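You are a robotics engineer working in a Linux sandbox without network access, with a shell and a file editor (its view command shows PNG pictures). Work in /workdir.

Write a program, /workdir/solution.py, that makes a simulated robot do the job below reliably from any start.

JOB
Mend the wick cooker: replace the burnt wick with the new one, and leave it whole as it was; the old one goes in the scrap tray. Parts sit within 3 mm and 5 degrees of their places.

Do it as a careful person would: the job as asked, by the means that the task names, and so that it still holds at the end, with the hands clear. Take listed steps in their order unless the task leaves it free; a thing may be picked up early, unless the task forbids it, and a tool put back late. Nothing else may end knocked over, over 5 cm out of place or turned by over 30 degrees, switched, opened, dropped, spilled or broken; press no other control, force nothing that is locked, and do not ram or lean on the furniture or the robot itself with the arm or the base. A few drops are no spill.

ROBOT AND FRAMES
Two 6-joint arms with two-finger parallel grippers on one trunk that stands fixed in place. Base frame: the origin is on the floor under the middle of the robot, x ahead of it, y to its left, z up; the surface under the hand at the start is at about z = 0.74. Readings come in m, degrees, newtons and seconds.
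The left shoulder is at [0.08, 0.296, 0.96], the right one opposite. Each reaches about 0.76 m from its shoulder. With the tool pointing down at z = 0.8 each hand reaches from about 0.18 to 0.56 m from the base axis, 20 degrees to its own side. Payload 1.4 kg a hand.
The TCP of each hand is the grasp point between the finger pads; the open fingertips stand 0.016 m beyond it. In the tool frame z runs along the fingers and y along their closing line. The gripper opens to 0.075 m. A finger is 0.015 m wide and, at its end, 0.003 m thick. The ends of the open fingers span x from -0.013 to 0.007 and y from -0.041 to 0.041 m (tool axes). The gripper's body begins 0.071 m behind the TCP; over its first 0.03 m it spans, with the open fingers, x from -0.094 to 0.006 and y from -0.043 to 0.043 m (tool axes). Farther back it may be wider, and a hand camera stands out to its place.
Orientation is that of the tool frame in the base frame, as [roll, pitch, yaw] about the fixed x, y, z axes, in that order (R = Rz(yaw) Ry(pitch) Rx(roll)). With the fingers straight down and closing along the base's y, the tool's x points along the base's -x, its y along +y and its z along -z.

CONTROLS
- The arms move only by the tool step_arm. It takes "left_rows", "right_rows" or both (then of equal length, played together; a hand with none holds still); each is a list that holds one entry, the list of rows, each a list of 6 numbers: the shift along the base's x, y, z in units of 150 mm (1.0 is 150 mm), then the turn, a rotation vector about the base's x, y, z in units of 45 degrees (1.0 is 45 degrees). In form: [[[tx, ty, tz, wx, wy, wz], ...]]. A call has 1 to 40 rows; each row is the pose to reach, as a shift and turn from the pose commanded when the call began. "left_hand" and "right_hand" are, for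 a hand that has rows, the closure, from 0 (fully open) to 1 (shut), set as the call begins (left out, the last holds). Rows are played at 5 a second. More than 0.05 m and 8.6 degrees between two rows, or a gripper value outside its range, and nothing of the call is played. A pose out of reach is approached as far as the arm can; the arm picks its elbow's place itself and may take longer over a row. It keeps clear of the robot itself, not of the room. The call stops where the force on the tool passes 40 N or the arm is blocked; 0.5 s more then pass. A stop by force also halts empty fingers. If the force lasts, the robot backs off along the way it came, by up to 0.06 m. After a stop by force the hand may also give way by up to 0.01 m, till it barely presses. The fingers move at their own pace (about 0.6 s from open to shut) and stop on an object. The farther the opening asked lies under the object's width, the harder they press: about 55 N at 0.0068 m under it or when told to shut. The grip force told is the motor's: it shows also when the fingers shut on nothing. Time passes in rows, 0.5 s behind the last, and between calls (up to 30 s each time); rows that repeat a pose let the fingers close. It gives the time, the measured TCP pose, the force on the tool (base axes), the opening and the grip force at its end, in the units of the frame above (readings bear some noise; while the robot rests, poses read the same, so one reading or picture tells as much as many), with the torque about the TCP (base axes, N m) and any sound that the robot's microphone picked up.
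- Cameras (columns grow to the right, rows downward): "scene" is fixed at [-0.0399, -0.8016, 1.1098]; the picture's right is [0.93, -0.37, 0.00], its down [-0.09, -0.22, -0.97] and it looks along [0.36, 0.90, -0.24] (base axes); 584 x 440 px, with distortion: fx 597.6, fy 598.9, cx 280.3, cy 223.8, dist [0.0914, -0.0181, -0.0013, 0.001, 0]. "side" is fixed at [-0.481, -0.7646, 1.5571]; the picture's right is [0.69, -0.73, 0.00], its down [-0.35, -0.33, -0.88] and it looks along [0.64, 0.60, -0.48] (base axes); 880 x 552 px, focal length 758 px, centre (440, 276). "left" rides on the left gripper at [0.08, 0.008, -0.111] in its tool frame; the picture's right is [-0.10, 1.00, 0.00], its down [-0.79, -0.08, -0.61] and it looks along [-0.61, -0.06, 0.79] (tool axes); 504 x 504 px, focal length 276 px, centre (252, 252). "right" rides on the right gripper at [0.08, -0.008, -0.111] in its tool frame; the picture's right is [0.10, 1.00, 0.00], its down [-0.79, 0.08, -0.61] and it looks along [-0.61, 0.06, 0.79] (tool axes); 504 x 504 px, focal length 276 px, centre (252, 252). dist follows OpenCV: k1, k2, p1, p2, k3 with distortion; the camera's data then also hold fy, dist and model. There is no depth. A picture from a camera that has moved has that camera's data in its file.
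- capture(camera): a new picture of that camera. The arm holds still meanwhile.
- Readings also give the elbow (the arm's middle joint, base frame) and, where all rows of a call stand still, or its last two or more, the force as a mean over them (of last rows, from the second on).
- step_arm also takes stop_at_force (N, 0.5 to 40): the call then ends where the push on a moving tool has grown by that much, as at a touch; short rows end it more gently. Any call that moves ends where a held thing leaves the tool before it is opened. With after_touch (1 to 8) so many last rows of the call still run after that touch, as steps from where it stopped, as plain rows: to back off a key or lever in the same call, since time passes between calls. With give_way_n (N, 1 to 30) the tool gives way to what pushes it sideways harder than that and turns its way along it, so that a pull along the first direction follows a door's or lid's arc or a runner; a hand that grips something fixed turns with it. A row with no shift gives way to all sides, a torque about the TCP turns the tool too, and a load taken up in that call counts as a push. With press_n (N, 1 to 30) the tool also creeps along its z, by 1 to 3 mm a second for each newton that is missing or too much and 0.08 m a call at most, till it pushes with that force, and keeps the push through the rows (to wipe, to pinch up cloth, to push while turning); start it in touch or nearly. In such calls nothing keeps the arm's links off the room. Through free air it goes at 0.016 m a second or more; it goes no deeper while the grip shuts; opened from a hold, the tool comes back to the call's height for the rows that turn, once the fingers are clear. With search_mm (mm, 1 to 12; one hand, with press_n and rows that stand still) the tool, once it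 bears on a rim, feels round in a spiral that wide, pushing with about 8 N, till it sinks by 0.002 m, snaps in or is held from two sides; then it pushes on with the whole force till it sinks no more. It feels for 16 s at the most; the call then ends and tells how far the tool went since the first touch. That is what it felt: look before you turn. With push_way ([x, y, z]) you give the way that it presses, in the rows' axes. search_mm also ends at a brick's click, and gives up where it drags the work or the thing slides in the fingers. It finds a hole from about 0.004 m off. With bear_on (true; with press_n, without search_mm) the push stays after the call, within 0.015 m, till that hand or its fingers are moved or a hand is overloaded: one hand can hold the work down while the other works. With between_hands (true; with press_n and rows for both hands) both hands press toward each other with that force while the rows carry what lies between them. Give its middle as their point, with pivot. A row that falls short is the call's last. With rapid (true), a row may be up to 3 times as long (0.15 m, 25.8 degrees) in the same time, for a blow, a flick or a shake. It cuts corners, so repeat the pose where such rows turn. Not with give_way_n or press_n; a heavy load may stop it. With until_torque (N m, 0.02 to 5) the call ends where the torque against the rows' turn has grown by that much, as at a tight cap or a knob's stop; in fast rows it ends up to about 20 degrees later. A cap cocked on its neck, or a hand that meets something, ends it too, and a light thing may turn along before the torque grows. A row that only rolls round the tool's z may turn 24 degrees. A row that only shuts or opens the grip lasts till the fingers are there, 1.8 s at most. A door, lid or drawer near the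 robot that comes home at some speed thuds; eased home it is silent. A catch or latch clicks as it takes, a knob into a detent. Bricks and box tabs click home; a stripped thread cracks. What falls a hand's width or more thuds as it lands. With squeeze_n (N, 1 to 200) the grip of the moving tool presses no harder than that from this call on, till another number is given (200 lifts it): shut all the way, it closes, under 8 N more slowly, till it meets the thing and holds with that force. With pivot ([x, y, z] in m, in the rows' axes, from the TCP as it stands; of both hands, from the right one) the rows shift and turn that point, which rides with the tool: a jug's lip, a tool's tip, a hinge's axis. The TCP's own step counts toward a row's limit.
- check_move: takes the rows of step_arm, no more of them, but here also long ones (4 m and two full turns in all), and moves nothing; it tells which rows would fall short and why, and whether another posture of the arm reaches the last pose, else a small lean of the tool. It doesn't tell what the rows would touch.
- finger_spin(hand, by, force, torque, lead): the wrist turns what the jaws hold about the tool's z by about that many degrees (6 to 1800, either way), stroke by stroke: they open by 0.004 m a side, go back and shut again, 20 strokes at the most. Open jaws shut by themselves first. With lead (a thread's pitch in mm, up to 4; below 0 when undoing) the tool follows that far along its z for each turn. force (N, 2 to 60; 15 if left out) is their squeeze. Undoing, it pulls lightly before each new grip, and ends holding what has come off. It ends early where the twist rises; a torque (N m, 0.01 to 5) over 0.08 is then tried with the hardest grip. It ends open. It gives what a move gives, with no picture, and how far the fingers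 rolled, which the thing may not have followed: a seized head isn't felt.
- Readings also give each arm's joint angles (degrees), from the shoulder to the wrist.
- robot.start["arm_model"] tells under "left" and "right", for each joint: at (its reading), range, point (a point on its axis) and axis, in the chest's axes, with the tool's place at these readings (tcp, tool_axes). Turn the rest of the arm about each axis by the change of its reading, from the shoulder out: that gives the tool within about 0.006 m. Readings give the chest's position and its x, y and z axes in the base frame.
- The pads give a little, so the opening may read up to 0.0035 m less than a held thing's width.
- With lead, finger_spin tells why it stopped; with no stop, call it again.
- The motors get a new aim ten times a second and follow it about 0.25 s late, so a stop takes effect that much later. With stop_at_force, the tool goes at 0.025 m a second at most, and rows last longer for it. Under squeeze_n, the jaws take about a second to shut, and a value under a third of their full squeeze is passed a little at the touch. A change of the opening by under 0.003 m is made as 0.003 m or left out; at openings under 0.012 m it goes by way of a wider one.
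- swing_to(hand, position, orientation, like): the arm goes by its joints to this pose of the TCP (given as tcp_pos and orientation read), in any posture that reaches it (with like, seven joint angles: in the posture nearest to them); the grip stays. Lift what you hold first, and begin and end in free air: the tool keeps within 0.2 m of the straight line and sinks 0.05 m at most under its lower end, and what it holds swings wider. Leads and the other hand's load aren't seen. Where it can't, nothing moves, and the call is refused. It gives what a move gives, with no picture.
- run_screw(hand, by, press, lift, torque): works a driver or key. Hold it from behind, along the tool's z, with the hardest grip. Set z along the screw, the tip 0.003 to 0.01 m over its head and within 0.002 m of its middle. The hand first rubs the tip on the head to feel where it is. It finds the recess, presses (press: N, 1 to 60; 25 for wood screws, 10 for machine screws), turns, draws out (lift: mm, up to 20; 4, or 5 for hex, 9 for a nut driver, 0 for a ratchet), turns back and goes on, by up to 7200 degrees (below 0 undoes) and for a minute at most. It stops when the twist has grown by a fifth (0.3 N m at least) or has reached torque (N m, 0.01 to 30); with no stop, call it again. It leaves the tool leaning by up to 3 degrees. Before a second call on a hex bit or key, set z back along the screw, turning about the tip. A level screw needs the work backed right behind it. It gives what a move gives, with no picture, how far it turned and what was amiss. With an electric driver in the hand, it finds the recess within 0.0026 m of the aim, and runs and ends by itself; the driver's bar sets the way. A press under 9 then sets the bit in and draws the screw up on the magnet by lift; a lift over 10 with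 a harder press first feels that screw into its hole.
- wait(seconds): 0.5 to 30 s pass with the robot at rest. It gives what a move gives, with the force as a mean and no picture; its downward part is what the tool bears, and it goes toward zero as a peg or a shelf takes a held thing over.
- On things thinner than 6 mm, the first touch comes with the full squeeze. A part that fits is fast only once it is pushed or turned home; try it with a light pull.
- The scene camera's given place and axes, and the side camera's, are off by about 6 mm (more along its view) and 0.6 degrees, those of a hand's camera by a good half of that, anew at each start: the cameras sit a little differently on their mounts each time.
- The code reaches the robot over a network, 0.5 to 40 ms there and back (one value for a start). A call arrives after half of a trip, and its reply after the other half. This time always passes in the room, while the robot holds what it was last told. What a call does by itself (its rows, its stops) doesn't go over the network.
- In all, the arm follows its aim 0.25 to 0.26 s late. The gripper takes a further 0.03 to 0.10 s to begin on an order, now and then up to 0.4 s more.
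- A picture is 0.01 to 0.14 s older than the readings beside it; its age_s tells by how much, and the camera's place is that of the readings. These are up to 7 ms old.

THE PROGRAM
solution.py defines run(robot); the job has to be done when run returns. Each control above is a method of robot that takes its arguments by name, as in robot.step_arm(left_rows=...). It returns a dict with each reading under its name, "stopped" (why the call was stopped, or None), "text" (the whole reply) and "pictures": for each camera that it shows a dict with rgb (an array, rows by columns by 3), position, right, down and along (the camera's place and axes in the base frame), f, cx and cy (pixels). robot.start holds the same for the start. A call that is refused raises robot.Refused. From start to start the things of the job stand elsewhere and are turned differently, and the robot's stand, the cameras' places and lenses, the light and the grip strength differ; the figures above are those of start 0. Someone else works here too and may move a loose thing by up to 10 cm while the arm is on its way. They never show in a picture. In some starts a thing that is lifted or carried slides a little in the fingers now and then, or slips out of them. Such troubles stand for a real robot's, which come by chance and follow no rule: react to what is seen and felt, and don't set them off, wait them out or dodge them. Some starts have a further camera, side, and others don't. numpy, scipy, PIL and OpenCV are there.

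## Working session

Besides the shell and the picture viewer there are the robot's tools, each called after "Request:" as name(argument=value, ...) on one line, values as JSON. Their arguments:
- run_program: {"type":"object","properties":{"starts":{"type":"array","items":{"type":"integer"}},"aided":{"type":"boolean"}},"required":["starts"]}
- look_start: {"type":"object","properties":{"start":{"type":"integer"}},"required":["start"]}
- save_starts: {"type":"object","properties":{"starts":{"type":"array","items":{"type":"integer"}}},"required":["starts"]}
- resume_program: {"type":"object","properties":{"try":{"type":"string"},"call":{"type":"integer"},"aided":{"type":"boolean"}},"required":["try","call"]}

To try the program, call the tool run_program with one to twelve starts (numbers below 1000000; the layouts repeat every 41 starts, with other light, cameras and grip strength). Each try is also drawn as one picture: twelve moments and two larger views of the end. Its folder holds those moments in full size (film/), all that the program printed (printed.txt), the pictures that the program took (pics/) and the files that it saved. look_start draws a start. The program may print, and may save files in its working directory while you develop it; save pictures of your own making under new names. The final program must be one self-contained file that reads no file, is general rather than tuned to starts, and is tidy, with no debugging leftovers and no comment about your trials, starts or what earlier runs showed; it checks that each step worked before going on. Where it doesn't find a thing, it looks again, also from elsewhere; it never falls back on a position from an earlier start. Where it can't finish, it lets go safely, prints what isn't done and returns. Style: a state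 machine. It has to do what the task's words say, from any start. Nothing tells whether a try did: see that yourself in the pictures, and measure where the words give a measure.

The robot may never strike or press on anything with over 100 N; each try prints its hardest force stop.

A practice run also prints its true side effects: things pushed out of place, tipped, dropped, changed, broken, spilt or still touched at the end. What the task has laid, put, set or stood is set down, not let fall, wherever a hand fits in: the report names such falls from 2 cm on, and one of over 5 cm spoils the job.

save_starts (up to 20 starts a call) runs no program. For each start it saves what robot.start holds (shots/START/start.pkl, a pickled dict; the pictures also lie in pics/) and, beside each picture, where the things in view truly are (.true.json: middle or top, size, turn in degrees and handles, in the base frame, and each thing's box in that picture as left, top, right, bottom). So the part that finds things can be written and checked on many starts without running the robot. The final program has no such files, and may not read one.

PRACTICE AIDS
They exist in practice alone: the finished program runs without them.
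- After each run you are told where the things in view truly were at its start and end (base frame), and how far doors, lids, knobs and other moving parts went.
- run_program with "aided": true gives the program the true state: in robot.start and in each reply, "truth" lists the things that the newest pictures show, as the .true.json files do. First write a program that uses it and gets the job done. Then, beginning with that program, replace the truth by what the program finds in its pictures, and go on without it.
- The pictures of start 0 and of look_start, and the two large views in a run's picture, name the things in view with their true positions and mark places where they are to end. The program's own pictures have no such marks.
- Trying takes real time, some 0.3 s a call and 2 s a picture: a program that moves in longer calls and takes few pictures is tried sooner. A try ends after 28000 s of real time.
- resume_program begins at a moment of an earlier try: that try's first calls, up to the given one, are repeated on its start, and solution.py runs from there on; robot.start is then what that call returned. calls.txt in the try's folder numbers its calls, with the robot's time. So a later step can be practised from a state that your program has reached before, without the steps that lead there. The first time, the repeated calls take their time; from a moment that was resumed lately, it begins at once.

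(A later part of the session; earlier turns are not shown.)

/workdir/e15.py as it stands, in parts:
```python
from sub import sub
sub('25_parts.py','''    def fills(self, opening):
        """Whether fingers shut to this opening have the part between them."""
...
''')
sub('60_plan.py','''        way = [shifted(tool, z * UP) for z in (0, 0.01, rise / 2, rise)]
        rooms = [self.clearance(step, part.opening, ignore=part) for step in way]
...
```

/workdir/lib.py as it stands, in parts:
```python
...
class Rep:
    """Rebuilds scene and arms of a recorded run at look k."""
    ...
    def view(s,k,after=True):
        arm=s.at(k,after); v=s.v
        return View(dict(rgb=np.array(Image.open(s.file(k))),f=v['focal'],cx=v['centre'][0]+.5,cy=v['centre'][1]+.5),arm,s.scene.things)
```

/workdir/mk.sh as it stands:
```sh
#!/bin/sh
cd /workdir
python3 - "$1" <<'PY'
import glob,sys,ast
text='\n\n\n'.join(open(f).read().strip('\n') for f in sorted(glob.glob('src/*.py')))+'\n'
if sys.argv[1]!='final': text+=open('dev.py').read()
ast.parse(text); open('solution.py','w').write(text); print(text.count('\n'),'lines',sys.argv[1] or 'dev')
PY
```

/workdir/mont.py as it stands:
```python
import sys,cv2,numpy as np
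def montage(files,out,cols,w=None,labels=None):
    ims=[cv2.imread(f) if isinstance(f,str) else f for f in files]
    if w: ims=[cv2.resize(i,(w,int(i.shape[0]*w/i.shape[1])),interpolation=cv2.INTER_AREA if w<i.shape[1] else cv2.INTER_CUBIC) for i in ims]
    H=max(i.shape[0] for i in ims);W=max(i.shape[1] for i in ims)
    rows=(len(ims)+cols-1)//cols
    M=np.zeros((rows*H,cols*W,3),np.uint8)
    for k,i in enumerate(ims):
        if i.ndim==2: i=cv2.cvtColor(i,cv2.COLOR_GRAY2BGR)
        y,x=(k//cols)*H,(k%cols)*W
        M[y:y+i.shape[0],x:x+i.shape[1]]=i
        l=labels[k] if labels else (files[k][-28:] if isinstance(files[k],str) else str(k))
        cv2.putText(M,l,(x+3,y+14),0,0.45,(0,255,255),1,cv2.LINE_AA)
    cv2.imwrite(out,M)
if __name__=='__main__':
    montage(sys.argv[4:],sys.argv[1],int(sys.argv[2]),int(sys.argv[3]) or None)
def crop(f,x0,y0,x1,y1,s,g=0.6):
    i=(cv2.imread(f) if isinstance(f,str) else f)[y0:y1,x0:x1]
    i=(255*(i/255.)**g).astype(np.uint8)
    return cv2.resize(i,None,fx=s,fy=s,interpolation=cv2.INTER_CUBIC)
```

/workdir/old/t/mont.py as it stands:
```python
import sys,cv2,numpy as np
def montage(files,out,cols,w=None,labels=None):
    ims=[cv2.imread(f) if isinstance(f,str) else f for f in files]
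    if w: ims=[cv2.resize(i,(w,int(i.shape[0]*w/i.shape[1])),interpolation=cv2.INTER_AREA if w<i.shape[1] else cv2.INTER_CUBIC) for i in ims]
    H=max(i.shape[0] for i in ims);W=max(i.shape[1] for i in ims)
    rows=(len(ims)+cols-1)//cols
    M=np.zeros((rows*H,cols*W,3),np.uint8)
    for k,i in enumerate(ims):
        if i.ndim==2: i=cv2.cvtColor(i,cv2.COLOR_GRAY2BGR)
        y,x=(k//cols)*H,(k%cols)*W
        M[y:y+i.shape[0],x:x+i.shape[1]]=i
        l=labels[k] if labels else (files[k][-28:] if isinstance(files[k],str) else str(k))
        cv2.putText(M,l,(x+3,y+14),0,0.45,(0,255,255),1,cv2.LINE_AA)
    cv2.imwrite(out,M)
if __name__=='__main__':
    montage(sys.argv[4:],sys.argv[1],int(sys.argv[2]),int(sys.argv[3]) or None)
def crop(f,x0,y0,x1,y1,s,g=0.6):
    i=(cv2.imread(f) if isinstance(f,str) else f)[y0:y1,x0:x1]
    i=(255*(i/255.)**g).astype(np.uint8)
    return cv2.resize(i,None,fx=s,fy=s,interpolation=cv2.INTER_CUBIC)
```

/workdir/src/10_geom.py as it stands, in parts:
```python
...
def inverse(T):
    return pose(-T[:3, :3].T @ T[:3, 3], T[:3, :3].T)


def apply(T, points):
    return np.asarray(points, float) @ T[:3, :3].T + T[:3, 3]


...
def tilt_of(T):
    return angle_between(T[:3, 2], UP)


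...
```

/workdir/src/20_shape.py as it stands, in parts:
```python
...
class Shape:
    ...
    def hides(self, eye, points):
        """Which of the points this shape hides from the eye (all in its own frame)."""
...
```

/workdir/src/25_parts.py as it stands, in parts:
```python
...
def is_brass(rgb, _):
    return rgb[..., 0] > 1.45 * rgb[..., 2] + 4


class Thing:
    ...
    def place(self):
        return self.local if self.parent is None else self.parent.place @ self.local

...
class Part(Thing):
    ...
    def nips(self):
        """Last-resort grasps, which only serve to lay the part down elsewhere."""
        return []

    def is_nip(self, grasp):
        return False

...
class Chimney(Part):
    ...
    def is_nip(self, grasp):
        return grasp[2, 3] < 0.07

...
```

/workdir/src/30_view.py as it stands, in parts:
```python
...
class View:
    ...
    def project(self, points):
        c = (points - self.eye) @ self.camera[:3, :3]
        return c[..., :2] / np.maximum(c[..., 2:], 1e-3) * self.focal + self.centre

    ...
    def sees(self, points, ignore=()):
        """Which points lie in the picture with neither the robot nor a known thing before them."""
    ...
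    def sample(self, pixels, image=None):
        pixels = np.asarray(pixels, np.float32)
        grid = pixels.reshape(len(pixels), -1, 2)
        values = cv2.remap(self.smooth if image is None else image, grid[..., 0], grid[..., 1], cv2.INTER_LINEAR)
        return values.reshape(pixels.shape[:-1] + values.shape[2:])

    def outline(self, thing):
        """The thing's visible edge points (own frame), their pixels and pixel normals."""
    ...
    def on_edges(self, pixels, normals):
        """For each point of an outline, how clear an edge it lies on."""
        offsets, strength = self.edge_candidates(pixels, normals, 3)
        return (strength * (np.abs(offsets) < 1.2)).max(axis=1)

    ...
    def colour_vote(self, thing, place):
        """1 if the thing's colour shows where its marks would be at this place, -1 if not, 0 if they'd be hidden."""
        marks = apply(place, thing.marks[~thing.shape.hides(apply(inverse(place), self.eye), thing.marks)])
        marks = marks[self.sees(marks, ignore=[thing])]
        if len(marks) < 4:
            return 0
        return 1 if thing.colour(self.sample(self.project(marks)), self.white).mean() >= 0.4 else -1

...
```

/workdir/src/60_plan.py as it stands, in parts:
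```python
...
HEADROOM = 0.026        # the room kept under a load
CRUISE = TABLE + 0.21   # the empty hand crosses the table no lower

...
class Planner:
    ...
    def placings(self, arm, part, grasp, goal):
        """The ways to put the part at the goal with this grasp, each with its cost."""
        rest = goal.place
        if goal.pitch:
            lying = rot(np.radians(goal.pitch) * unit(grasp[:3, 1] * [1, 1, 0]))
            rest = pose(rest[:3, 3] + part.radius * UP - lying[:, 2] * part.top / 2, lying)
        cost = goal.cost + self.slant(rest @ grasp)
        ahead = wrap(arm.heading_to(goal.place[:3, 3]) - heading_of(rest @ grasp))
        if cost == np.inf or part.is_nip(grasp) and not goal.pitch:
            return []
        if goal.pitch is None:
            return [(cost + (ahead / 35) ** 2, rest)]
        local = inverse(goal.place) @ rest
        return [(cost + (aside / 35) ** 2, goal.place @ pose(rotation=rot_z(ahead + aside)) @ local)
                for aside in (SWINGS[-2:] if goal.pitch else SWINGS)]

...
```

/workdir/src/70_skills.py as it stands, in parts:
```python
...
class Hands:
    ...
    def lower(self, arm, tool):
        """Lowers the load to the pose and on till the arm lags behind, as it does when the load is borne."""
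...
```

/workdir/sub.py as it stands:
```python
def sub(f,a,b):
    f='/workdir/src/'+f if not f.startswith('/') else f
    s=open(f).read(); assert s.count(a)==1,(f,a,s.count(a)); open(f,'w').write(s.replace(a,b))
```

```bash
cd /workdir && cat t23.py; grep -n "def colour_vote" -A22 src/30_view.py; grep -n "class Fit" -A135 src/30_view.py
```

```text
from lib import *
ims=[];lab=[]
for a in sys.argv[1:]:
    run,ks=a.split(':'); r=Rep(run)
    for k in ks.split(','):
        v=r.view(int(k.rstrip('b')),not k.endswith('b')); ims.append(draw(v,2,.6)); lab.append(f'{run[9:]} {k}')
n=min(4,len(ims)); montage(ims,'v/a.png',n,min(1680//n,600),lab)
99:    def colour_vote(self, thing, place):
100-        """1 if the thing's colour shows where its marks would be at this place, -1 if not, 0 if they'd be hidden."""
101-        marks = apply(place, thing.marks[~thing.shape.hides(apply(inverse(place), self.eye), thing.marks)])
102-        marks = marks[self.sees(marks, ignore=[thing])]
103-        if len(marks) < 4:
104-            return 0
105-        return 1 if thing.colour(self.sample(self.project(marks)), self.white).mean() >= 0.4 else -1
106-
107-    def spill(self, thing):
108-        """The share of a band around the thing's silhouette that has the thing's colour as well."""
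109-        corners = np.clip(self.project(apply(thing.place, thing.shape.cloud)), -2000, 2000).round().astype(np.int32)
110-        mask = cv2.fillConvexPoly(np.zeros(self.rgb.shape[:2], np.uint8), cv2.convexHull(corners), 1)
111-        band = cv2.dilate(mask, np.ones((11, 11))) > cv2.dilate(mask, np.ones((3, 3)))
112-        return thing.colour(self.smooth[band], self.white).sum() / max(band.sum(), 1)
113-
114-    def other_aims(self):
115-        """Changes of the joint offsets that swing the camera all round, if its aim is still in much doubt."""
116-        slopes = self.camera[:3, :2].T @ self.arm.jacobian[3:]
117-        doubt = slopes @ self.arm.doubt @ slopes.T
118-        if np.degrees(np.sqrt(np.trace(doubt))) < 2:
119-            return []
120-        return [self.arm.doubt @ slopes.T @ np.linalg.solve(doubt, np.radians(polar(6, way)[:2]))
121-                for way in range(0, 360, 45)]
187:class Fit:
188-    """Moves the free things, and the arm's joint offsets, till their outlines lie on the picture's edges.
189-
190-    The beliefs are left as they were until the fit is accepted."""
191-
192-    def __init__(self, view, free, schedule, start=None, aim=np.zeros(6)):
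193-        self.view, self.free = view, free
194-        arm, before = view.arm, self.state()
195-        self.restore((arm.offsets + aim, [(start or {}).get(thing, thing.local) for thing in free]))
196-        shown = [thing for thing in view.things if thing.known and any(t in free for t in thing.lineage())]
197-        prior = block_diag(np.linalg.inv(arm.doubt), *map(self.certainty, free))
198-        moved = np.r_[aim, np.zeros(6 * len(free))]
199-        for reach, blur in schedule:
200-            outlines = [(thing, *view.outline(thing)) for thing in shown]
201-            edges = [(*item, *view.edge_candidates(*item[2:], reach)) for item in outlines if len(item[1])]
202-            for _ in range(3):
203-                information, pull = prior.copy(), -prior @ moved
204-                for thing, points, pixels, normals, offsets, strength in edges:
205-                    points = apply(thing.place, points)
206-                    misses = offsets - ((view.project(points) - pixels) * normals).sum(axis=1, keepdims=True)
207-                    weights = strength * np.exp(-0.5 * (misses / blur) ** 2)
208-                    weights /= (weights.sum(axis=1, keepdims=True) + 0.15) * 4 * blur ** 2
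209-                    slopes = self.slopes(thing, points, normals)
210-                    information += slopes.T @ (slopes * weights.sum(axis=1, keepdims=True))
211-                    pull += slopes.T @ (weights * misses).sum(axis=1)
212-                step = np.linalg.solve(information, pull)
213-                moved += step
214-                self.advance(step)
215-        self.matches = {thing: view.match(thing) for thing in shown}
216-        self.quality = min(self.matches[thing] for thing in free)
217-        self.shown = min(view.shown(thing) for thing in free)
218-        self.votes = {thing: view.colour_vote(thing, thing.place) for thing in free if thing.colour}
219-        self.miscoloured = -1 in self.votes.values()
220-        self.spills = {thing: view.spill(thing) for thing in free if thing.colour}
221-        counts = [len(points) for _, points, _, _ in outlines]
222-        self.score = np.dot(list(self.matches.values()), counts) / max(sum(counts), 1)
223-        self.strain = np.abs(moved[6:] / np.concatenate(list(free.values()))).max()
224-        self.doubt = np.linalg.inv(information)
225-        self.result = self.state()
226-        self.places = {thing: thing.place for thing in free}
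227-        self.locals = {thing: thing.local for thing in free}
228-        self.restore(before)
229-        surprise = [np.linalg.norm(difference(self.locals[thing], thing.local) / free[thing])
230-                    for thing in free if thing.known]
231-        self.merit = self.score - 0.025 * min(max(surprise, default=0), 4)
232-
233-    def certainty(self, thing):
234-        """How firmly the thing is held where it starts; a round one isn't let spin."""
235-        axis = np.r_[0, 0, 0, thing.place[:3, 2]]
236-        return np.diag(self.free[thing] ** -2) + np.outer(axis, axis) * 1e6 * (not thing.period)
237-
238-    def polished(self):
239-        """The fit, carried on from its result for as long as its start holds it back."""
240-        fit = self
241-        for _ in range(3):
242-            if fit.strain > 1.5:
243-                fit = Fit(self.view, self.free, MIDDLING, fit.locals)
244-        return max(self, fit, key=lambda either: either.score)
245-
246-    def varied(self, thing, change):
247-        """A further fit, begun from this one's result with the thing turned in its own frame."""
248-        return Fit(self.view, self.free, NARROW, {**self.locals, thing: self.locals[thing] @ change})
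249-
250-    def slopes(self, thing, points, normals):
251-        """How each edge point's pixel moves with each of the unknowns."""
252-        arm, lineage = self.view.arm, thing.lineage()
253-        gradient = self.view.gradient(points, normals)
254-
255-        def about(carrier):
256-            if carrier not in lineage and carrier is not arm:
257-                return np.zeros((len(points), 6))
258-            return np.c_[gradient, np.cross(points - carrier.place[:3, 3], gradient)]
259-
260-        return np.hstack([-about(arm) @ arm.jacobian * (arm not in lineage), *map(about, self.free)])
261-
262-    def advance(self, step):
263-        steps = step.reshape(-1, 6)
264-        places = [thing.relative(nudged(thing.place, change)) for thing, change in zip(self.free, steps[1:])]
265-        self.restore((self.view.arm.offsets + steps[0], places))
266-
267-    def state(self):
268-        return self.view.arm.offsets, [thing.local for thing in self.free]
269-
270-    def restore(self, state):
271-        self.view.arm.calibrate(state[0])
272-        for thing, local in zip(self.free, state[1]):
273-            thing.local = local
274-        self.view.update()
275-
276-    def accept(self):
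277-        self.restore(self.result)
278-        self.view.arm.doubt = self.doubt[:6, :6]
279-        for thing, variances in zip(self.free, self.doubt.diagonal().reshape(-1, 6)[1:]):
280-            thing.slack = np.sqrt(variances[:2].sum())
281-
282-
283-def table_grid(step, centre, radius):
284-    """Points of the table's plane within the radius, where an arm might get at them."""
285-    ticks = step * np.arange(-round(radius / step), round(radius / step) + 1)
286-    points = np.array([[centre[0] + x, centre[1] + y, TABLE] for x in ticks for y in ticks
287-                       if np.hypot(x, y) <= radius + step / 2])
288-    return points[(points[:, 0] > 0.08) & (np.hypot(points[:, 0] - 0.08, np.abs(points[:, 1]) - 0.3) < 0.72)]
289-
290-
291-def best_apart(scored, count, apart=0.02, allowed=lambda place: True):
292-    """The best of the (score, place) pairs, no two of them at the same spot and tilted alike."""
293-    chosen = []
294-    for _, place in sorted(scored, key=lambda pair: -pair[0]):
295-        if len(chosen) == count:
296-            break
297-        if all(np.linalg.norm((place - other)[:3, 2:] * [0.05, 1]) > apart for other in chosen) and allowed(place):
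298-            chosen.append(place)
299-    return chosen
300-
301-
302-def colour_guesses(view, thing, radius, height):
303-    """Spots where a drum of this size would cover much of the thing's colour and no bare table."""
304-    step = 0.005
305-    x, y = np.meshgrid(np.arange(0.1, 0.85, step), np.arange(-0.65, 0.65, step), indexing="ij")
306-    ticks = np.arange(-radius, radius + step / 2, step)
307-    disc = np.hypot(*np.meshgrid(ticks, ticks)) <= radius
308-    evidence = thing.colour(view.smooth, view.white).astype(np.float32) - (view.patches > 0)
309-    layers = [view.sample(view.project(np.stack([x, y, np.full_like(x, TABLE + z)], axis=-1)), evidence)
310-              for z in (0.005, height / 2, height)]
311-    score = cv2.filter2D(np.mean(layers, axis=0), -1, disc / disc.sum(), borderType=cv2.BORDER_CONSTANT)
312-    peaks = (score == cv2.dilate(score, np.ones((15, 15)))) & (score > 0.15)
313-    return best_apart([(s, pose([*spot, TABLE])) for s, *spot in zip(score[peaks], x[peaks], y[peaks])], 2, radius)
314-
315-
316-def outline_guesses(view, shape, rests, centre, radius):
317-    """Places near the centre for the shape, resting in the given ways, each with how well it explains the edges."""
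318-    ticks = np.linspace(-0.048, 0.048, 25)
319-    shifts = np.array([[x, y, 0] for x in ticks for y in ticks])
320-    lens = np.array([[view.focal, 0, 0], [0, view.focal, 0], [*view.centre + 0.5, 1]])
321-    to_picture = (view.camera[:3, :3] @ lens).astype(np.float32)
322-    offsets = (shifts @ to_picture).astype(np.float32).T[:, :, None]
```

```bash
cd /workdir && python3 t23.py 035_start340:31,035_start340:32,035_start340:29,035_start340:30 2>&1 | tail -3; cat lib.py | head -60
```

```text
    run,ks=a.split(':'); r=Rep(run)
    ^^^^^^
ValueError: too many values to unpack (expected 2)
import glob,pickle,json,time,sys
for _f in sorted(glob.glob('/workdir/src/*.py')): exec(compile(open(_f).read(),_f,'exec'))
from mont import montage,crop
np.set_printoptions(suppress=True,precision=2,linewidth=180)
K=np.repeat([1e3,57.3],3)
class Fake:
    def __init__(s,n): s.start=pickle.load(open(f'/workdir/shots/{n}/start.pkl','rb'))
    def capture(s,camera): return s.start
def truth(s):
    T={}
    for f in glob.glob(f'/workdir/shots/{s}/pics/*.true.json'):
        for t in json.load(open(f))['things']: T[t['name']]=t
    return T
def draw(view,s=1,g=.7,col=((0,255,255),(255,0,255),(255,255,0),(0,255,0),(255,128,0),(0,0,255))):
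    im=(255*(view.rgb[:,:,::-1]/255.)**g).astype(np.uint8); im=cv2.resize(im,None,fx=s,fy=s,interpolation=cv2.INTER_CUBIC)
    for k,t in enumerate(view.things):
        if not t.known: continue
        for p in view.outline(t)[1]: cv2.circle(im,tuple(np.round(((p+.5)*s-.5)*16).astype(int)),10,col[k%6],-1,cv2.LINE_AA,4)
    return im
from PIL import Image
class Rep:
    """Rebuilds scene and arms of a recorded run at look k."""
    def __init__(s,run):
        s.dir=glob.glob(f'/workdir/runs/{run}*')[0]; s.rec=pickle.load(open(s.dir+'/rec.pkl','rb')); s.start=s.rec['start']
        s.hands=Hands(s); s.scene=s.hands.scene; s.planner=s.hands.planner; s.scene.table.bare=s.rec['bare']
        s.pics=sorted(glob.glob(s.dir+'/pics/*.png'))
    def at(s,k,after=True):
        for j in range(k+1):
            v=s.rec['views'][j]; arm=s.hands.arms[v['side']=='right']
            arm.reading,arm.doubt,arm.mount,arm.opening=v['reading'],v['doubt'],v['mount'],v['opening']
            off,snap=v['after'] if (after or j<k) and 'after' in v and j>3 else (v['offsets'],v['things'])
            arm.calibrate(off)
        names={t.name:t for t in s.scene.things}; names.update({'arm_left':s.hands.arms[0],'arm_right':s.hands.arms[1],None:None})
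        for n,p,l in snap:
            if n in names: names[n].parent,names[n].local=names[p],l
        for t in s.scene.things: t.last_seen=v.get('last',{}).get(t.name); t.fallen=t.name in v.get('fallen',())
        for a in s.hands.arms: a.load=next((p for p in s.scene.parts if p.parent is a),None)
        s.arm=arm; s.v=v
        return arm
    def file(s,k):
        v=s.rec['views'][k]
        return [p for p in s.pics if not p.split('/')[-1].startswith('000_')][k]
    def view(s,k,after=True):
        arm=s.at(k,after); v=s.v
        return View(dict(rgb=np.array(Image.open(s.file(k))),f=v['focal'],cx=v['centre'][0]+.5,cy=v['centre'][1]+.5),arm,s.scene.things)
```

```bash
cd /workdir && python3 t23.py 035_start340:31,32,29,30 2>&1 | tail -3
```

```text
(no output)
```

View /workdir/v/a.png

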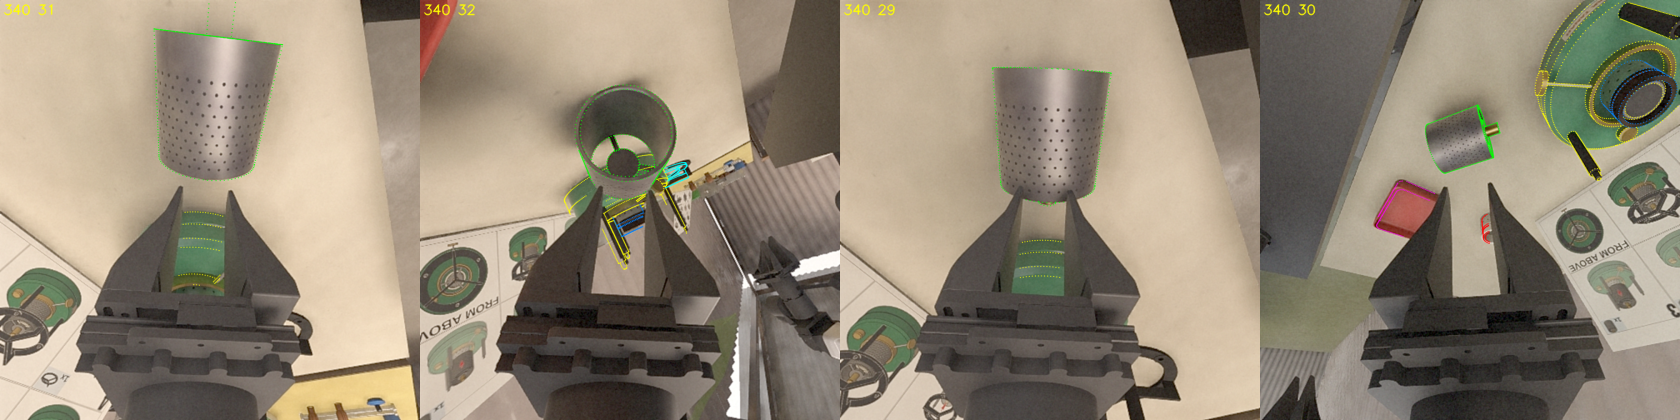

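```bash
cd /workdir && sed -n 1,98p src/30_view.py; sed -n 122,186p src/30_view.py
```

```text
# ---------------------------------------------------------------- pictures and fitting

class View:
    """A picture from a hand's camera, which follows the arm's calibration."""

    def __init__(self, picture, arm, things):
        self.arm, self.things = arm, things
        self.rgb = np.ascontiguousarray(picture["rgb"][:, :, :3], np.float32)
        self.height, self.width = self.rgb.shape[:2]
        self.focal = float(picture["f"])
        self.centre = np.array([picture["cx"], picture["cy"]], float) - 0.5
        self.smooth = cv2.GaussianBlur(self.rgb, (0, 0), 0.6)
        self.white = float(np.percentile(self.rgb[:self.height // 2].mean(axis=-1), 85))
        self.hand = hand_shape(round(arm.opening, 3), 0.0015)
        self.update()

    def update(self):
        self.camera = self.arm.place @ self.arm.mount
        self.eye = self.camera[:3, 3]

    def project(self, points):
        c = (points - self.eye) @ self.camera[:3, :3]
        return c[..., :2] / np.maximum(c[..., 2:], 1e-3) * self.focal + self.centre

    def gradient(self, points, normals):
        """How fast each point's pixel moves along its normal as the point moves."""
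        c = (points - self.eye) @ self.camera[:3, :3]
        depth = np.maximum(c[:, 2:], 1e-3)
        return np.c_[normals, -(normals * c[:, :2] / depth).sum(axis=1)] @ self.camera[:3, :3].T * self.focal / depth

    def inside(self, pixels, margin=2):
        return ((pixels >= margin) & (pixels <= np.array([self.width, self.height]) - 1 - margin)).all(axis=-1)

    def sees(self, points, ignore=()):
        """Which points lie in the picture with neither the robot nor a known thing before them."""
        seen = self.inside(self.project(points)) & ((points - self.eye) @ self.camera[:3, 2] > 0.02)
        solids = [(thing.shape, thing.place) for thing in self.things if thing.known and thing not in ignore]
        for shape, place in solids + ([(self.hand, self.arm.place), (trunk_shape(), np.eye(4))] if self.hand else []):
            back = inverse(place)
            seen[seen] = ~shape.hides(apply(back, self.eye), apply(back, points[seen]))
        return seen

    def sample(self, pixels, image=None):
        pixels = np.asarray(pixels, np.float32)
        grid = pixels.reshape(len(pixels), -1, 2)
        values = cv2.remap(self.smooth if image is None else image, grid[..., 0], grid[..., 1], cv2.INTER_LINEAR)
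        return values.reshape(pixels.shape[:-1] + values.shape[2:])

    def outline(self, thing):
        """The thing's visible edge points (own frame), their pixels and pixel normals."""
        place = thing.place
        points, tangents = thing.shape.edges(apply(inverse(place), self.eye))
        keep = self.sees(apply(place, points))
        points, tangents = points[keep], tangents[keep]
        pixels = self.project(apply(place, points))
        along = self.project(apply(place, points + 1e-4 * tangents)) - pixels
        return points, pixels, unit(along)[:, ::-1] * [1, -1]

    def edge_candidates(self, pixels, normals, reach, count=4):
        """Offsets along each normal at which the picture has an edge, and how clear each is (0 to 1)."""
        steps = np.arange(-reach - 1.5, reach + 1.6, 0.5)
        line = pixels[:, None] + steps[None, :, None] * normals[:, None]
        side = (normals[:, ::-1] * [1, -1])[:, None]
        before, middle, after = (self.sample(line + k * side) for k in (-1.2, 0, 1.2))
        profile = (before + middle + after) / 3
        across = np.linalg.norm(profile[:, 2:] - profile[:, :-2], axis=-1)
        lengthwise = np.linalg.norm(after - before, axis=-1)[:, 1:-1] / 2.4
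        level = profile[:, 1:-1].mean(axis=-1)
        a, b, c = across[:, :-2], across[:, 1:-1], across[:, 2:]
        strength = np.maximum(b - 1.5 * lengthwise[:, 1:-1], 0) / (3 + 0.06 * level[:, 1:-1])
        strength *= (b > a) & (b >= c) & (b > 0.4 * maximum_filter1d(across, 11, axis=1)[:, 1:-1])
        strength *= self.inside(line[:, 2:-2], 3)
        offsets = steps[2:-2] + 0.25 * (a - c) / np.minimum(a - 2 * b + c, -1e-6)
        best = np.argsort(-strength, axis=1)[:, :count]
        strength = np.take_along_axis(strength, best, 1)
        offsets = np.clip(np.take_along_axis(offsets, best, 1), -reach - 1, reach + 1)
        return offsets, strength ** 2 / (1 + strength ** 2)

    def on_edges(self, pixels, normals):
        """For each point of an outline, how clear an edge it lies on."""
        offsets, strength = self.edge_candidates(pixels, normals, 3)
        return (strength * (np.abs(offsets) < 1.2)).max(axis=1)

    def match(self, thing):
        """The share of the thing's outline that lies on edges; nothing if too little of it shows."""
        _, pixels, normals = self.outline(thing)
        return float(self.on_edges(pixels, normals).mean()) if len(pixels) >= 25 else 0.0

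    def shows_through(self, part, place):
        """How well the outlines that a lost part would hide at this place are seen all the same."""
        back, behind = inverse(place), []
        for thing in self.things:
            points, pixels, normals = self.outline(thing) if thing.known and thing is not part else ([], [], [])
            if len(points):
                hidden = part.shape.hides(apply(back, self.eye), apply(back @ thing.place, points))
                behind.extend(self.on_edges(pixels, normals)[hidden])
        return sum(behind) / (len(behind) + 10)


    def other_heights(self):
        """Changes of the joint offsets that raise and lower the hand, if its height is still in doubt."""
        jacobian = self.arm.jacobian
        if np.sqrt(jacobian[2] @ self.arm.doubt @ jacobian[2]) < 0.002:
            return []
        return [np.linalg.lstsq(jacobian, np.r_[rise * UP, 0, 0, 0], rcond=0.01)[0] for rise in (-0.014, 0.014)]

    def shown(self, thing):
        """The share of the thing that is in the picture and behind nothing else."""
        own = [other for other in self.things if thing in other.lineage()]
        return self.sees(apply(thing.place, thing.shape.points[::4]), ignore=own).mean()

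    def patches(self):
        """Labels for the smooth stretches that have the colour of the picture's bright upper half: the table."""
        log = np.log(cv2.GaussianBlur(self.rgb, (0, 0), 1.3) + 8)
        light = log.mean(axis=-1)
        tint = log - light[..., None]
        slope = np.hypot(*(np.linalg.norm(cv2.Sobel(log, cv2.CV_32F, *order, scale=1 / 8), axis=-1)
                           for order in ((1, 0), (0, 1))))
        low, high = np.percentile(light[:self.height // 2], (70, 95))
        typical = (light >= low) & (light <= high) & (np.arange(self.height) < self.height // 2)[:, None]
        alike = np.linalg.norm(tint - np.median(tint[typical], axis=0), axis=-1) < 0.1
        alike &= (light > low - 0.55) & (slope < max(0.026, 3 * np.median(slope[typical])))
        alike = cv2.morphologyEx(alike.astype(np.uint8), cv2.MORPH_OPEN, np.ones((5, 5)))
        _, labels, stats, _ = cv2.connectedComponentsWithStats(alike, connectivity=4)
        return labels * (stats[:, cv2.CC_STAT_AREA] > 600)[labels]

    def edge_maps(self):
        """For eight directions of the normal, how clear an edge lies near each pixel, less the clutter around."""
        gx, gy = (cv2.Sobel(self.smooth, cv2.CV_32F, *order, scale=1 / 8) for order in ((1, 0), (0, 1)))
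        scale = 3 + 0.06 * self.smooth.mean(axis=-1)
        maps = []
        for angle in np.arange(8) * np.pi / 8:
            c, s = float(np.cos(angle)), float(np.sin(angle))
            across, lengthwise = np.linalg.norm(gx * c + gy * s, axis=-1), np.linalg.norm(gy * c - gx * s, axis=-1)
            strength = (np.maximum(across - 1.5 * lengthwise, 0) / scale) ** 2
            near = cv2.GaussianBlur(cv2.dilate(strength / (1 + strength), np.ones((3, 3))), (0, 0), 1.0)
            maps.append(near - 0.7 * cv2.blur(near, (21, 21)))
        return np.array(maps)

    def unexplained_edges(self):
        """The edge maps without the hand and without the outlines of the things that are known."""
        grid = np.dstack(np.meshgrid(np.arange(4, self.width, 8), np.arange(4, self.height, 8)))
        rays = np.dstack([(grid - self.centre) / self.focal, np.ones(grid.shape[:2])]).reshape(-1, 3)
        hand = self.hand.hides(self.arm.mount[:3, 3], apply(self.arm.mount, 0.25 * rays)).reshape(grid.shape[:2])
        taken = cv2.resize(hand.astype(np.uint8), (self.width, self.height), interpolation=cv2.INTER_NEAREST)
        for thing in self.things:
            for pixel in self.outline(thing)[1].round().astype(int) if thing.known else ():
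                cv2.circle(taken, pixel.tolist(), 2, 1, -1)
        return self.edge_maps * (1 - taken)


WIDE = ((24, 12), (16, 8), (10, 5), (6, 3), (4, 1.5), (3, 0.8))
NARROW = WIDE[3:] + WIDE[-1:]
MIDDLING = WIDE[2:]


def spread(shift, lift, tilt, turn):
    """How far a thing may be from where it is believed: sideways, in height (m), tilted and turned (degrees)."""
    return np.r_[shift, shift, lift, np.radians([tilt, tilt, turn])]
```

```bash
cd /workdir && cat > t50.py <<'EOF'
from lib import *
r=Rep('035_start340')
for k in (29,30,31,32,33):
    v=r.view(k); c=r.scene.chimney
    for nm,pl in (('as',c.place),('flip',c.place@c.end_for_end)):
        m=apply(pl,c.marks[~c.shape.hides(apply(inverse(pl),v.eye),c.marks)]); m=m[v.sees(m,ignore=[c])]
        if len(m): 
            px=v.project(m); s=v.sample(px); print(k,nm,len(m),s.mean(0),is_brass(s,v.white).mean(),'patch',(v.sample(px,(v.patches>0).astype(np.float32))).mean(),'white',v.white)
        else: print(k,nm,0)
EOF
python3 t50.py
```

```text
29 as 0
29 flip 5 [148.54 126.42  98.57] 0.6 patch 1.0 white 147.0
30 as 10 [97.84 81.76 48.31] 1.0 patch 0.0 white 130.0
30 flip 4 [137.02 124.08 103.16] 0.0 patch 0.0 white 130.0
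31 as 5 [173.93 148.72 116.63] 0.8 patch 1.0 white 175.3333282470703
31 flip 0
32 as 0
32 flip 11 [27.64 27.62 19.66] 0.09090909090909091 patch 0.0 white 156.3333282470703
33 as 5 [151.45 128.6  100.8 ] 1.0 patch 1.0 white 162.0
33 flip 0
```

```bash
cd /workdir && cat > t51.py <<'EOF'
from lib import *
import os
rows=[]
for f in sorted(glob.glob('runs/0[23]*/rec.pkl')):
    run=f.split('/')[1]
    if int(run[:3])<22: continue
    try: rec=pickle.load(open(f,'rb'))
    except Exception: continue
    ks=[k for k,v in enumerate(rec['views']) if 'after' in v and any(n=='chimney' and l is not None and not str(p).startswith('arm') and tilt_of(l)>25 for n,p,l in v['after'][1])]
    if not ks: continue
    r=Rep(run)
    for k in ks[:14]:
        try: v=r.view(k)
        except Exception as e: continue
        c=r.scene.chimney
        if not c.known: continue
        keep=c.local
        for nm,loc in (('as',keep),('flip',keep@c.end_for_end)):
            c.local=loc; pl=c.place
            if v.colour_vote(c,pl)==1:
                m=apply(pl,c.marks[~c.shape.hides(apply(inverse(pl),v.eye),c.marks)]); m=m[v.sees(m,ignore=[c])]
                px=v.project(m); s=v.sample(px)
                pts,pix,nor=v.outline(c); kn=pts[:,2]>0.081
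                e=v.on_edges(pix[kn],nor[kn]).mean() if kn.sum() else -1
                rows.append((run,k,nm,len(m),float(s[:,0].mean()/s[:,2].mean()),float(v.sample(px,(v.patches>0).astype(np.float32)).mean()),int(kn.sum()),float(e)))
        c.local=keep
import collections
print(len(rows))
for r in rows:
    if r[2]=='flip' or r[5]>.2 or r[7]<.45: print('%s %d %s n%d ratio %.2f patch %.2f npts %d edge %.2f'%r)
a=np.array([r[4:] for r in rows if r[2]=='as']); print(np.percentile(a,[0,5,25,50],axis=0))
EOF
python3 t51.py 2>&1 | tail -45
```

```text
42
026_start319 51 as n10 ratio 2.64 patch 0.00 npts 34 edge 0.38
026_start319 54 as n10 ratio 2.20 patch 0.00 npts 34 edge 0.44
026_start319 55 as n10 ratio 2.07 patch 0.00 npts 27 edge 0.43
026_start321 49 as n8 ratio 2.26 patch 0.00 npts 24 edge 0.00
026_start327 23 as n11 ratio 2.61 patch 0.00 npts 34 edge 0.37
026_start327 24 flip n4 ratio 1.53 patch 0.82 npts 20 edge 0.01
035_start340 29 flip n5 ratio 1.51 patch 1.00 npts 27 edge 0.00
035_start340 31 as n5 ratio 1.49 patch 1.00 npts 15 edge 0.01
035_start340 33 as n5 ratio 1.50 patch 1.00 npts 15 edge 0.00
035_start340 35 as n4 ratio 1.50 patch 1.00 npts 15 edge 0.00
035_start340 37 as n5 ratio 1.50 patch 1.00 npts 28 edge 0.01
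035_start340 39 as n5 ratio 1.51 patch 0.72 npts 13 edge 0.03
035_start340 41 as n11 ratio 1.78 patch 0.00 npts 34 edge 0.44
035_start343 31 as n5 ratio 2.95 patch 0.00 npts 23 edge 0.02
[[ 1.49  0.   13.    0.  ]
 [ 1.5   0.   15.    0.  ]
 [ 1.99  0.   25.5   0.44]
 [ 2.26  0.   34.    0.62]]
```

```bash
cd /workdir && python3 - <<'EOF'
from lib import *
r=Rep('035_start343')
for n,k,rep,held in r.rec['calls']:
    if 85<=n<=94: print(n,len(k.get('left_rows',[[]])[0]),np.array(rep['left_tcp_pos']),np.array(rep['left_orientation']),rep['left_opening'],rep['left_grasp_force'],rep['time_s'],[l for l in rep['text'].split('\n') if 'sound' in l.lower()])
EOF
python3 t23.py 035_start343:27,28,30,31
```

```text
85 8 [0.51 0.49 0.81] [-178.8   20.4 -158.1] 0.0694 52.7 170.0 []
87 7 [0.51 0.49 0.82] [-178.8   20.1 -158. ] 0.0691 51.4 172.1 []
88 10 [0.51 0.49 0.85] [-178.8   20.1 -158. ] 0.0691 51.2 174.6 []
90 6 [0.52 0.49 0.87] [ 177.3   20.2 -159.5] 0.0691 51.8 176.7 []
92 5 [0.52 0.49 0.88] [ 177.4   20.5 -159.6] 0.0691 51.8 178.8 []
93 40 [0.33 0.38 0.91] [177.1  19.7 135.4] 0.0 41.6 185.7 []
94 8 [0.33 0.38 0.91] [176.9  19.6 135.5] 0.0 41.3 187.8 []
```

View /workdir/v/a.png

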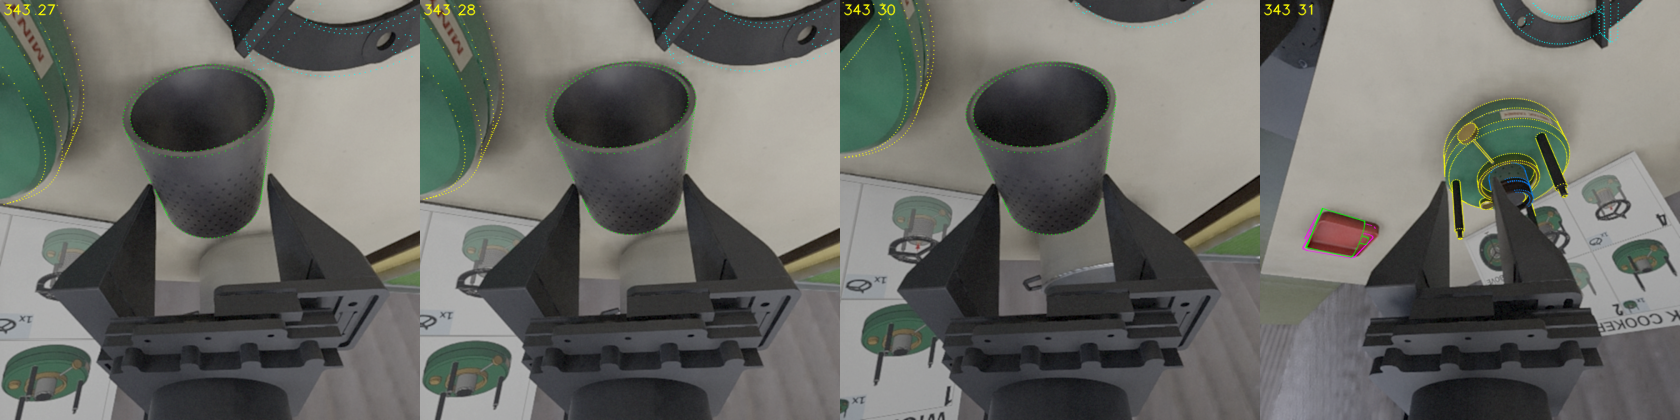

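```bash
cd /workdir && cp -r src old/src7 && cat > e16.py <<'EOF'
from sub import sub
sub('30_view.py','''        return 1 if thing.colour(self.sample(self.project(marks)), self.white).mean() >= 0.4 else -1
''','''        pixels = self.project(marks)
        coloured = thing.colour(self.sample(pixels), self.white)
        if thing.colour is is_brass:    # bare table in warm light has the same hue
            coloured &= self.sample(pixels, (self.patches > 0).astype(np.float32)) < 0.5
        return 1 if coloured.mean() >= 0.4 else -1
''')
sub('60_plan.py','''        if cost == np.inf or part.is_nip(grasp) and not goal.pitch:
            return []
''','''        short_way = goal.pitch and np.linalg.norm((goal.place - part.place)[:2, 3]) < NIP_RANGE
        if cost == np.inf or part.is_nip(grasp) and not short_way:
            return []
''')
sub('60_plan.py','''CRUISE = ''','''NIP_RANGE = 0.14        # a part that is only nipped is carried no farther
CRUISE = ''')
sub('25_parts.py','which only serve to lay the part down elsewhere.','which only serve to lay the part down again close by.')
EOF
python3 e16.py; cat dry.py; (timeout 560 python3 dry.py "range(0,14)" chimney 90 2>&1 | tail -16 | cut -c1-200)
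```

```text
# offline dry run of the state machine: ideal arms and eyes. dry.py seed0 seed1 [mode]
from sim import *
import io,contextlib
LOG=[]
def follow(a,path):
    for q in path:
        if a.load:
            P=a.chain.forward(q)[0]@a.load.local; sc=SC[0]; b=sc.bearer(a.load,P)
            low=apply(P,a.load.shape.cloud)[:,2].min()-TABLE
            floor=TRAY_FLOOR if b is sc.tray else a.load.seat if b is sc.cooker and np.linalg.norm((P-sc.cooker.place)[:2,3])<.004 else 0
            if low<floor-.0005 and low<apply(a.load.place,a.load.shape.cloud)[:,2].min()-TABLE: return
        setq(a,q)
Arm.follow=follow
Arm.pulse=lambda a,ch:follow(a,[a.q+ch])
def grip(a,o,force=200,rows=5): a.opening=o if o>0 else (a.load or JOB[0].part).width
Arm.grip=grip
Arm.anchor=lambda a:None
Scene.look=lambda s,a:None
Scene.refit=lambda s,v,f:True
Scene.refit_load=lambda s,v:True
Scene.map_table=lambda *a:None
def search(h,t):
    t.put(t.last_seen,h.scene.bearer(t,t.last_seen))
Hands.search=search
op=Planner.plan
def plan(pl,part,home,**k):
    t=time.time(); p=op(pl,part,home,**k)
    if p is None: LOG.append(f'{part.name[:3]}:NONE')
    else:
        T=(part.place if part.parent is not p.arm else p.place)@p.grasp
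        LOG.append(f"{part.name[:3]}{'<' if part.parent is not p.arm else '>'}{p.arm.side[0]}"+(f"{getattr(p.parent,'name','tab')[:3]}" if part.parent is p.arm else '')+(f"(l{lean_of(T):.0f},t{tilt_of(p.place):.0f},c{p.cost:.0f})" if part.fallen or part.tipped or p.cost>6 else '')+('' if time.time()-t<15 else f'[{time.time()-t:.0f}s]'))
    return p
Planner.plan=plan
SC=[None];JOB=[None]
def job(s):
    h=setup(s); R=Fake(s); R.Refused=KeyError; j=Job(R); j.hands,j.scene,j.planner=h,h.scene,h.planner
    SC[0]=h.scene; JOB[0]=j; j.prepare=j.decide; j.restart=j.decide
    for a in h.arms: h.rest(a)
    return j
def go(j):
    out=io.StringIO()
    with contextlib.redirect_stdout(out): j.run()
    return [l[:70] for l in out.getvalue().splitlines() if not l.startswith('The cooker has')]
def case(seed,name=None,tilt=90):
    LOG.clear(); j=job(seed%41); sc=j.scene; rng=np.random.default_rng(seed); what=''
    if name:
        part=getattr(sc,name); seq=[sc.support,sc.chimney,sc.burnt]
        for p in seq[:min(3,[*seq,sc.fresh].index(part))]:
            pl=op(j.planner,p,sc.tray if p is sc.burnt else None); p.put(pl.place,pl.parent)
        part.parent,part.local=None,None
        for _ in range(1000):
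            r=part.rests([float(tilt)]); r=r[rng.integers(len(r))]
            spot=sc.cooker.place[:3,3]+polar(rng.uniform(.1,.25),rng.uniform(0,360)); P=shifted(r,spot)
            if sc.table.bare[sc.table.cells(spot)] and sc.table.room()[sc.table.cells(spot)]>.03 and all(gap(part.shape,P,o.shape,o.place)>.002 for o in sc.standing()) and sc.bearer(part,P) is None: break
        part.put(P,None); part.fallen=True; LOG.clear()
        what=f'at{np.round(spot[:2]*1e3).astype(int)} axis{wrap(bearing(P[:3,2])-min(j.hands.arms,key=lambda a:a.distance_to(spot)).heading_to(spot)):.0f} gap{min(gap(part.shape,P,o.shape,o.place) for o in sc.standing() if o is not part)*1e3:.0f}'
    return j,what
if __name__=='__main__':
  for seed in eval(sys.argv[1]):
    t0=time.time(); j,what=case(seed,*sys.argv[2:]); sc=j.scene
    msg=go(j); ok=all(map(sc.is_home,sc.parts))
    print(seed,'OK' if ok else 'FAIL',f'{time.time()-t0:.0f}s',what,' '.join([l for l,_ in itertools.groupby(LOG) if '(' in l or 'NONE' in l][:8]),len(LOG),dict(collections.Counter(m[:42] for m in msg if 'Not done' not in m)) or '',flush=True)
0 OK 10s at[210  62] axis-32 gap40 chi<r(l46,t0,c23) chi>rtab(l-45,t0,c14) chi<l(l20,t0,c13) chi>lcoo(l20,t0,c12) 12 
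1 FAIL 78s at[611 457] axis61 gap40 chi<l(l6,t90,c40) chi>ltab(l5,t90,c21) chi>ltab(l5,t90,c22) chi<l(l-21,t0,c42) chi<l(l-21,t0,c44) chi<l(l-21,t0,c58) chi<l(l-21,t0,c96) chi<l(l-21,t0,c170) 16 {'set
2 OK 12s at[570 215] axis-145 gap11 chi<l(l45,t0,c22) chi>ltab(l-45,t0,c15) chi<l(l20,t0,c12) chi>lcoo(l20,t0,c12) pan<l(l40,t0,c6) 10 
3 OK 16s at[454 -47] axis6 gap4 chi<l(l0,t90,c31) chi>ltab(l0,t90,c14) chi<l(l-35,t0,c23) chi>ltab(l55,t0,c10) 12 
4 OK 9s at[542 379] axis-9 gap6 chi<l(l20,t90,c34) chi>ltab(l20,t90,c17) chi<l(l-21,t0,c30) chi>ltab(l70,t0,c16) 12 
5 FAIL 32s at[339 374] axis-53 gap15 chi:NONE 5 {'reconsider: there is no way to move the ch': 4}
6 OK 8s at[345 232] axis78 gap8 chi<l(l-35,t0,c25) chi>ltab(l55,t0,c12) 10 
7 OK 12s at[ 516 -115] axis-138 gap20 chi<r(l51,t0,c25) chi>rtab(l-40,t0,c14) 12 
8 OK 16s at[279 269] axis-69 gap15 chi<l(l0,t90,c32) chi>ltab(l0,t90,c13) chi<l(l-35,t0,c26) chi>ltab(l55,t0,c12) 12 
9 OK 12s at[476 -25] axis-175 gap26 chi<r(l51,t0,c24) chi>rtab(l-40,t0,c14) chi<l(l20,t0,c13) chi>lcoo(l20,t0,c13) 14 
10 OK 18s at[582 -36] axis-65 gap40 chi<r(l6,t90,c35) chi>rtab(l5,t90,c16) chi<r(l-30,t0,c23) chi>rtab(l60,t0,c11) chi<l(l20,t0,c13) chi>lcoo(l20,t0,c13) 14 
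11 OK 10s at[337 189] axis-30 gap27 chi<l(l-20,t0,c22) chi>ltab(l70,t0,c17) 10 
12 FAIL 23s at[560  -6] axis-43 gap40 chi:NONE 5 {'reconsider: there is no way to move the ch': 4}
13 OK 11s at[540  13] axis-98 gap26 chi<r(l50,t0,c21) chi>rtab(l-40,t0,c14) new<l(l30,t0,c7) chi<l(l30,t0,c15) chi<l(l20,t0,c12) chi>lcoo(l20,t0,c12) 14 
```

```bash
cd /workdir && ./mk.sh && awk 'length>120' src/*.py; python3 t50.py >/dev/null && python3 t51.py | tail -12
```

```text
2390 lines dev
35
026_start319 51 as n10 ratio 2.64 patch 0.00 npts 34 edge 0.38
026_start319 54 as n10 ratio 2.20 patch 0.00 npts 34 edge 0.44
026_start319 55 as n10 ratio 2.07 patch 0.00 npts 27 edge 0.43
026_start321 49 as n8 ratio 2.26 patch 0.00 npts 24 edge 0.00
026_start327 23 as n11 ratio 2.61 patch 0.00 npts 34 edge 0.37
035_start340 41 as n11 ratio 1.78 patch 0.00 npts 34 edge 0.44
035_start343 31 as n5 ratio 2.95 patch 0.00 npts 23 edge 0.02
[[ 1.76  0.   22.    0.  ]
 [ 1.87  0.   23.7   0.26]
 [ 2.05  0.   27.    0.48]
 [ 2.6   0.   34.    0.64]]
```

Request:
run_program(starts=[340,343,338,346])

```text
start 340: the program ran to its end; ended at 526 s after 285 calls; force stops 0; side effects: none; picture: runs/036_start340/film.png
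truly, at the start (base frame, m): wick cooker middle [0.407, 0.172, 0.816], turned -60.0 degrees; new wick middle [0.478, -0.166, 0.765], turned 84.0 degrees; burner chimney middle [0.413, 0.176, 0.844], turned -60.0 degrees; pan support middle [0.414, 0.176, 0.897], turned -60.0 degrees; burnt wick middle [0.413, 0.176, 0.82], turned -60.0 degrees; stove scrap top [0.3, -0.23, 0.744], turned -90.0 degrees; scrap tray middle [0.3, -0.23, 0.754], turned -90.0 degrees
truly, at the end (base frame, m): wick cooker middle [0.407, 0.172, 0.816], turned -60.0 degrees; new wick middle [0.413, 0.176, 0.82], turned 150.0 degrees; burner chimney middle [0.414, 0.176, 0.844], turned -60.0 degrees; pan support middle [0.413, 0.176, 0.897], turned -60.0 degrees; burnt wick middle [0.302, -0.23, 0.769], turned -126.0 degrees; stove scrap top [0.3, -0.23, 0.744], turned -90.0 degrees; scrap tray middle [0.3, -0.23, 0.754], turned -90.0 degrees
set_down: TEST topple
The cooker has its new wick and is whole again; the burnt wick is in the scrap tray.
calls 285 looks 88 robot s 526.4 real s 621 cpu 56

start 343: the program ran to its end; ended at 202 s after 88 calls; force stops 0; side effects: none; picture: runs/036_start343/film.png
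truly, at the start (base frame, m): wick cooker middle [0.475, 0.311, 0.816], turned -106.0 degrees; new wick middle [0.508, 0.018, 0.765], turned 117.0 degrees; burner chimney middle [0.482, 0.309, 0.844], turned -106.0 degrees; pan support middle [0.483, 0.309, 0.897], turned -106.0 degrees; burnt wick middle [0.482, 0.309, 0.82], turned -106.0 degrees; stove scrap top [0.35, -0.08, 0.744], turned -90.0 degrees; scrap tray middle [0.35, -0.08, 0.754], turned -90.0 degrees
truly, at the end (base frame, m): wick cooker middle [0.475, 0.311, 0.816], turned -106.0 degrees; new wick middle [0.508, 0.018, 0.765], turned 117.0 degrees; burner chimney middle [0.504, 0.498, 0.779], turned -63.0 degrees; pan support middle [0.365, 0.523, 0.757], turned -56.0 degrees; burnt wick middle [0.482, 0.309, 0.82], turned -106.0 degrees; stove scrap top [0.35, -0.08, 0.744], turned -90.0 degrees
set_down: TEST topple
reconsider: there is no way to move the chimney
reconsider: there is no way to move the chimney
reconsider: there is no way to move the chimney
reconsider: there is no way to move the chimney
Not done: the pan support isn't in its place; the chimney isn't in its place; the burnt wick isn't in its place; the new wick isn't in its place; the cooker still has its burnt wick
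calls 88 looks 33 robot s 201.7 real s 281 cpu 50

start 338: the program ran to its end; ended at 613 s after 292 calls; force stops 0; side effects: none; picture: runs/036_start338/film.png
truly, at the start (base frame, m): wick cooker middle [0.463, 0.133, 0.816], turned -81.0 degrees; new wick middle [0.566, -0.241, 0.765], turned 167.0 degrees; burner chimney middle [0.471, 0.134, 0.844], turned -81.0 degrees; pan support middle [0.472, 0.135, 0.897], turned -81.0 degrees; burnt wick middle [0.471, 0.134, 0.82], turned -81.0 degrees; stove scrap top [0.4, -0.18, 0.744], turned -90.0 degrees; scrap tray middle [0.4, -0.18, 0.754], turned -90.0 degrees
truly, at the end (base frame, m): wick cooker middle [0.463, 0.133, 0.816], turned -81.0 degrees; new wick middle [0.471, 0.134, 0.82], turned -130.0 degrees; burner chimney middle [0.47, 0.135, 0.844], turned -81.0 degrees; pan support middle [0.472, 0.134, 0.897], turned -81.0 degrees; burnt wick middle [0.401, -0.155, 0.769], turned -111.0 degrees; stove scrap top [0.4, -0.18, 0.744], turned -90.0 degrees; scrap tray middle [0.4, -0.18, 0.754], turned -90.0 degrees
set_down: TEST topple
The cooker has its new wick and is whole again; the burnt wick is in the scrap tray.
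calls 292 looks 90 robot s 612.9 real s 699 cpu 114

start 346: the program ran to its end; ended at 499 s after 272 calls; force stops 0; side effects: none; picture: runs/036_start346/film.png
truly, at the start (base frame, m): wick cooker middle [0.478, 0.19, 0.816], turned -36.0 degrees; new wick middle [0.508, -0.035, 0.765], turned -139.0 degrees; burner chimney middle [0.482, 0.196, 0.844], turned -36.0 degrees; pan support middle [0.483, 0.197, 0.897], turned -36.0 degrees; burnt wick middle [0.482, 0.196, 0.82], turned -36.0 degrees; stove scrap top [0.4, -0.18, 0.744], turned -90.0 degrees; scrap tray middle [0.4, -0.18, 0.754], turned -90.0 degrees
truly, at the end (base frame, m): wick cooker middle [0.478, 0.19, 0.816], turned -36.0 degrees; new wick middle [0.482, 0.196, 0.82], turned -136.0 degrees; burner chimney middle [0.481, 0.197, 0.844], turned -37.0 degrees; pan support middle [0.483, 0.197, 0.897], turned -36.0 degrees; burnt wick middle [0.405, -0.182, 0.769], turned -56.0 degrees; stove scrap top [0.4, -0.18, 0.744], turned -90.0 degrees
set_down: TEST topple
The cooker has its new wick and is whole again; the burnt wick is in the scrap tray.
calls 272 looks 86 robot s 499.1 real s 604 cpu 51
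```

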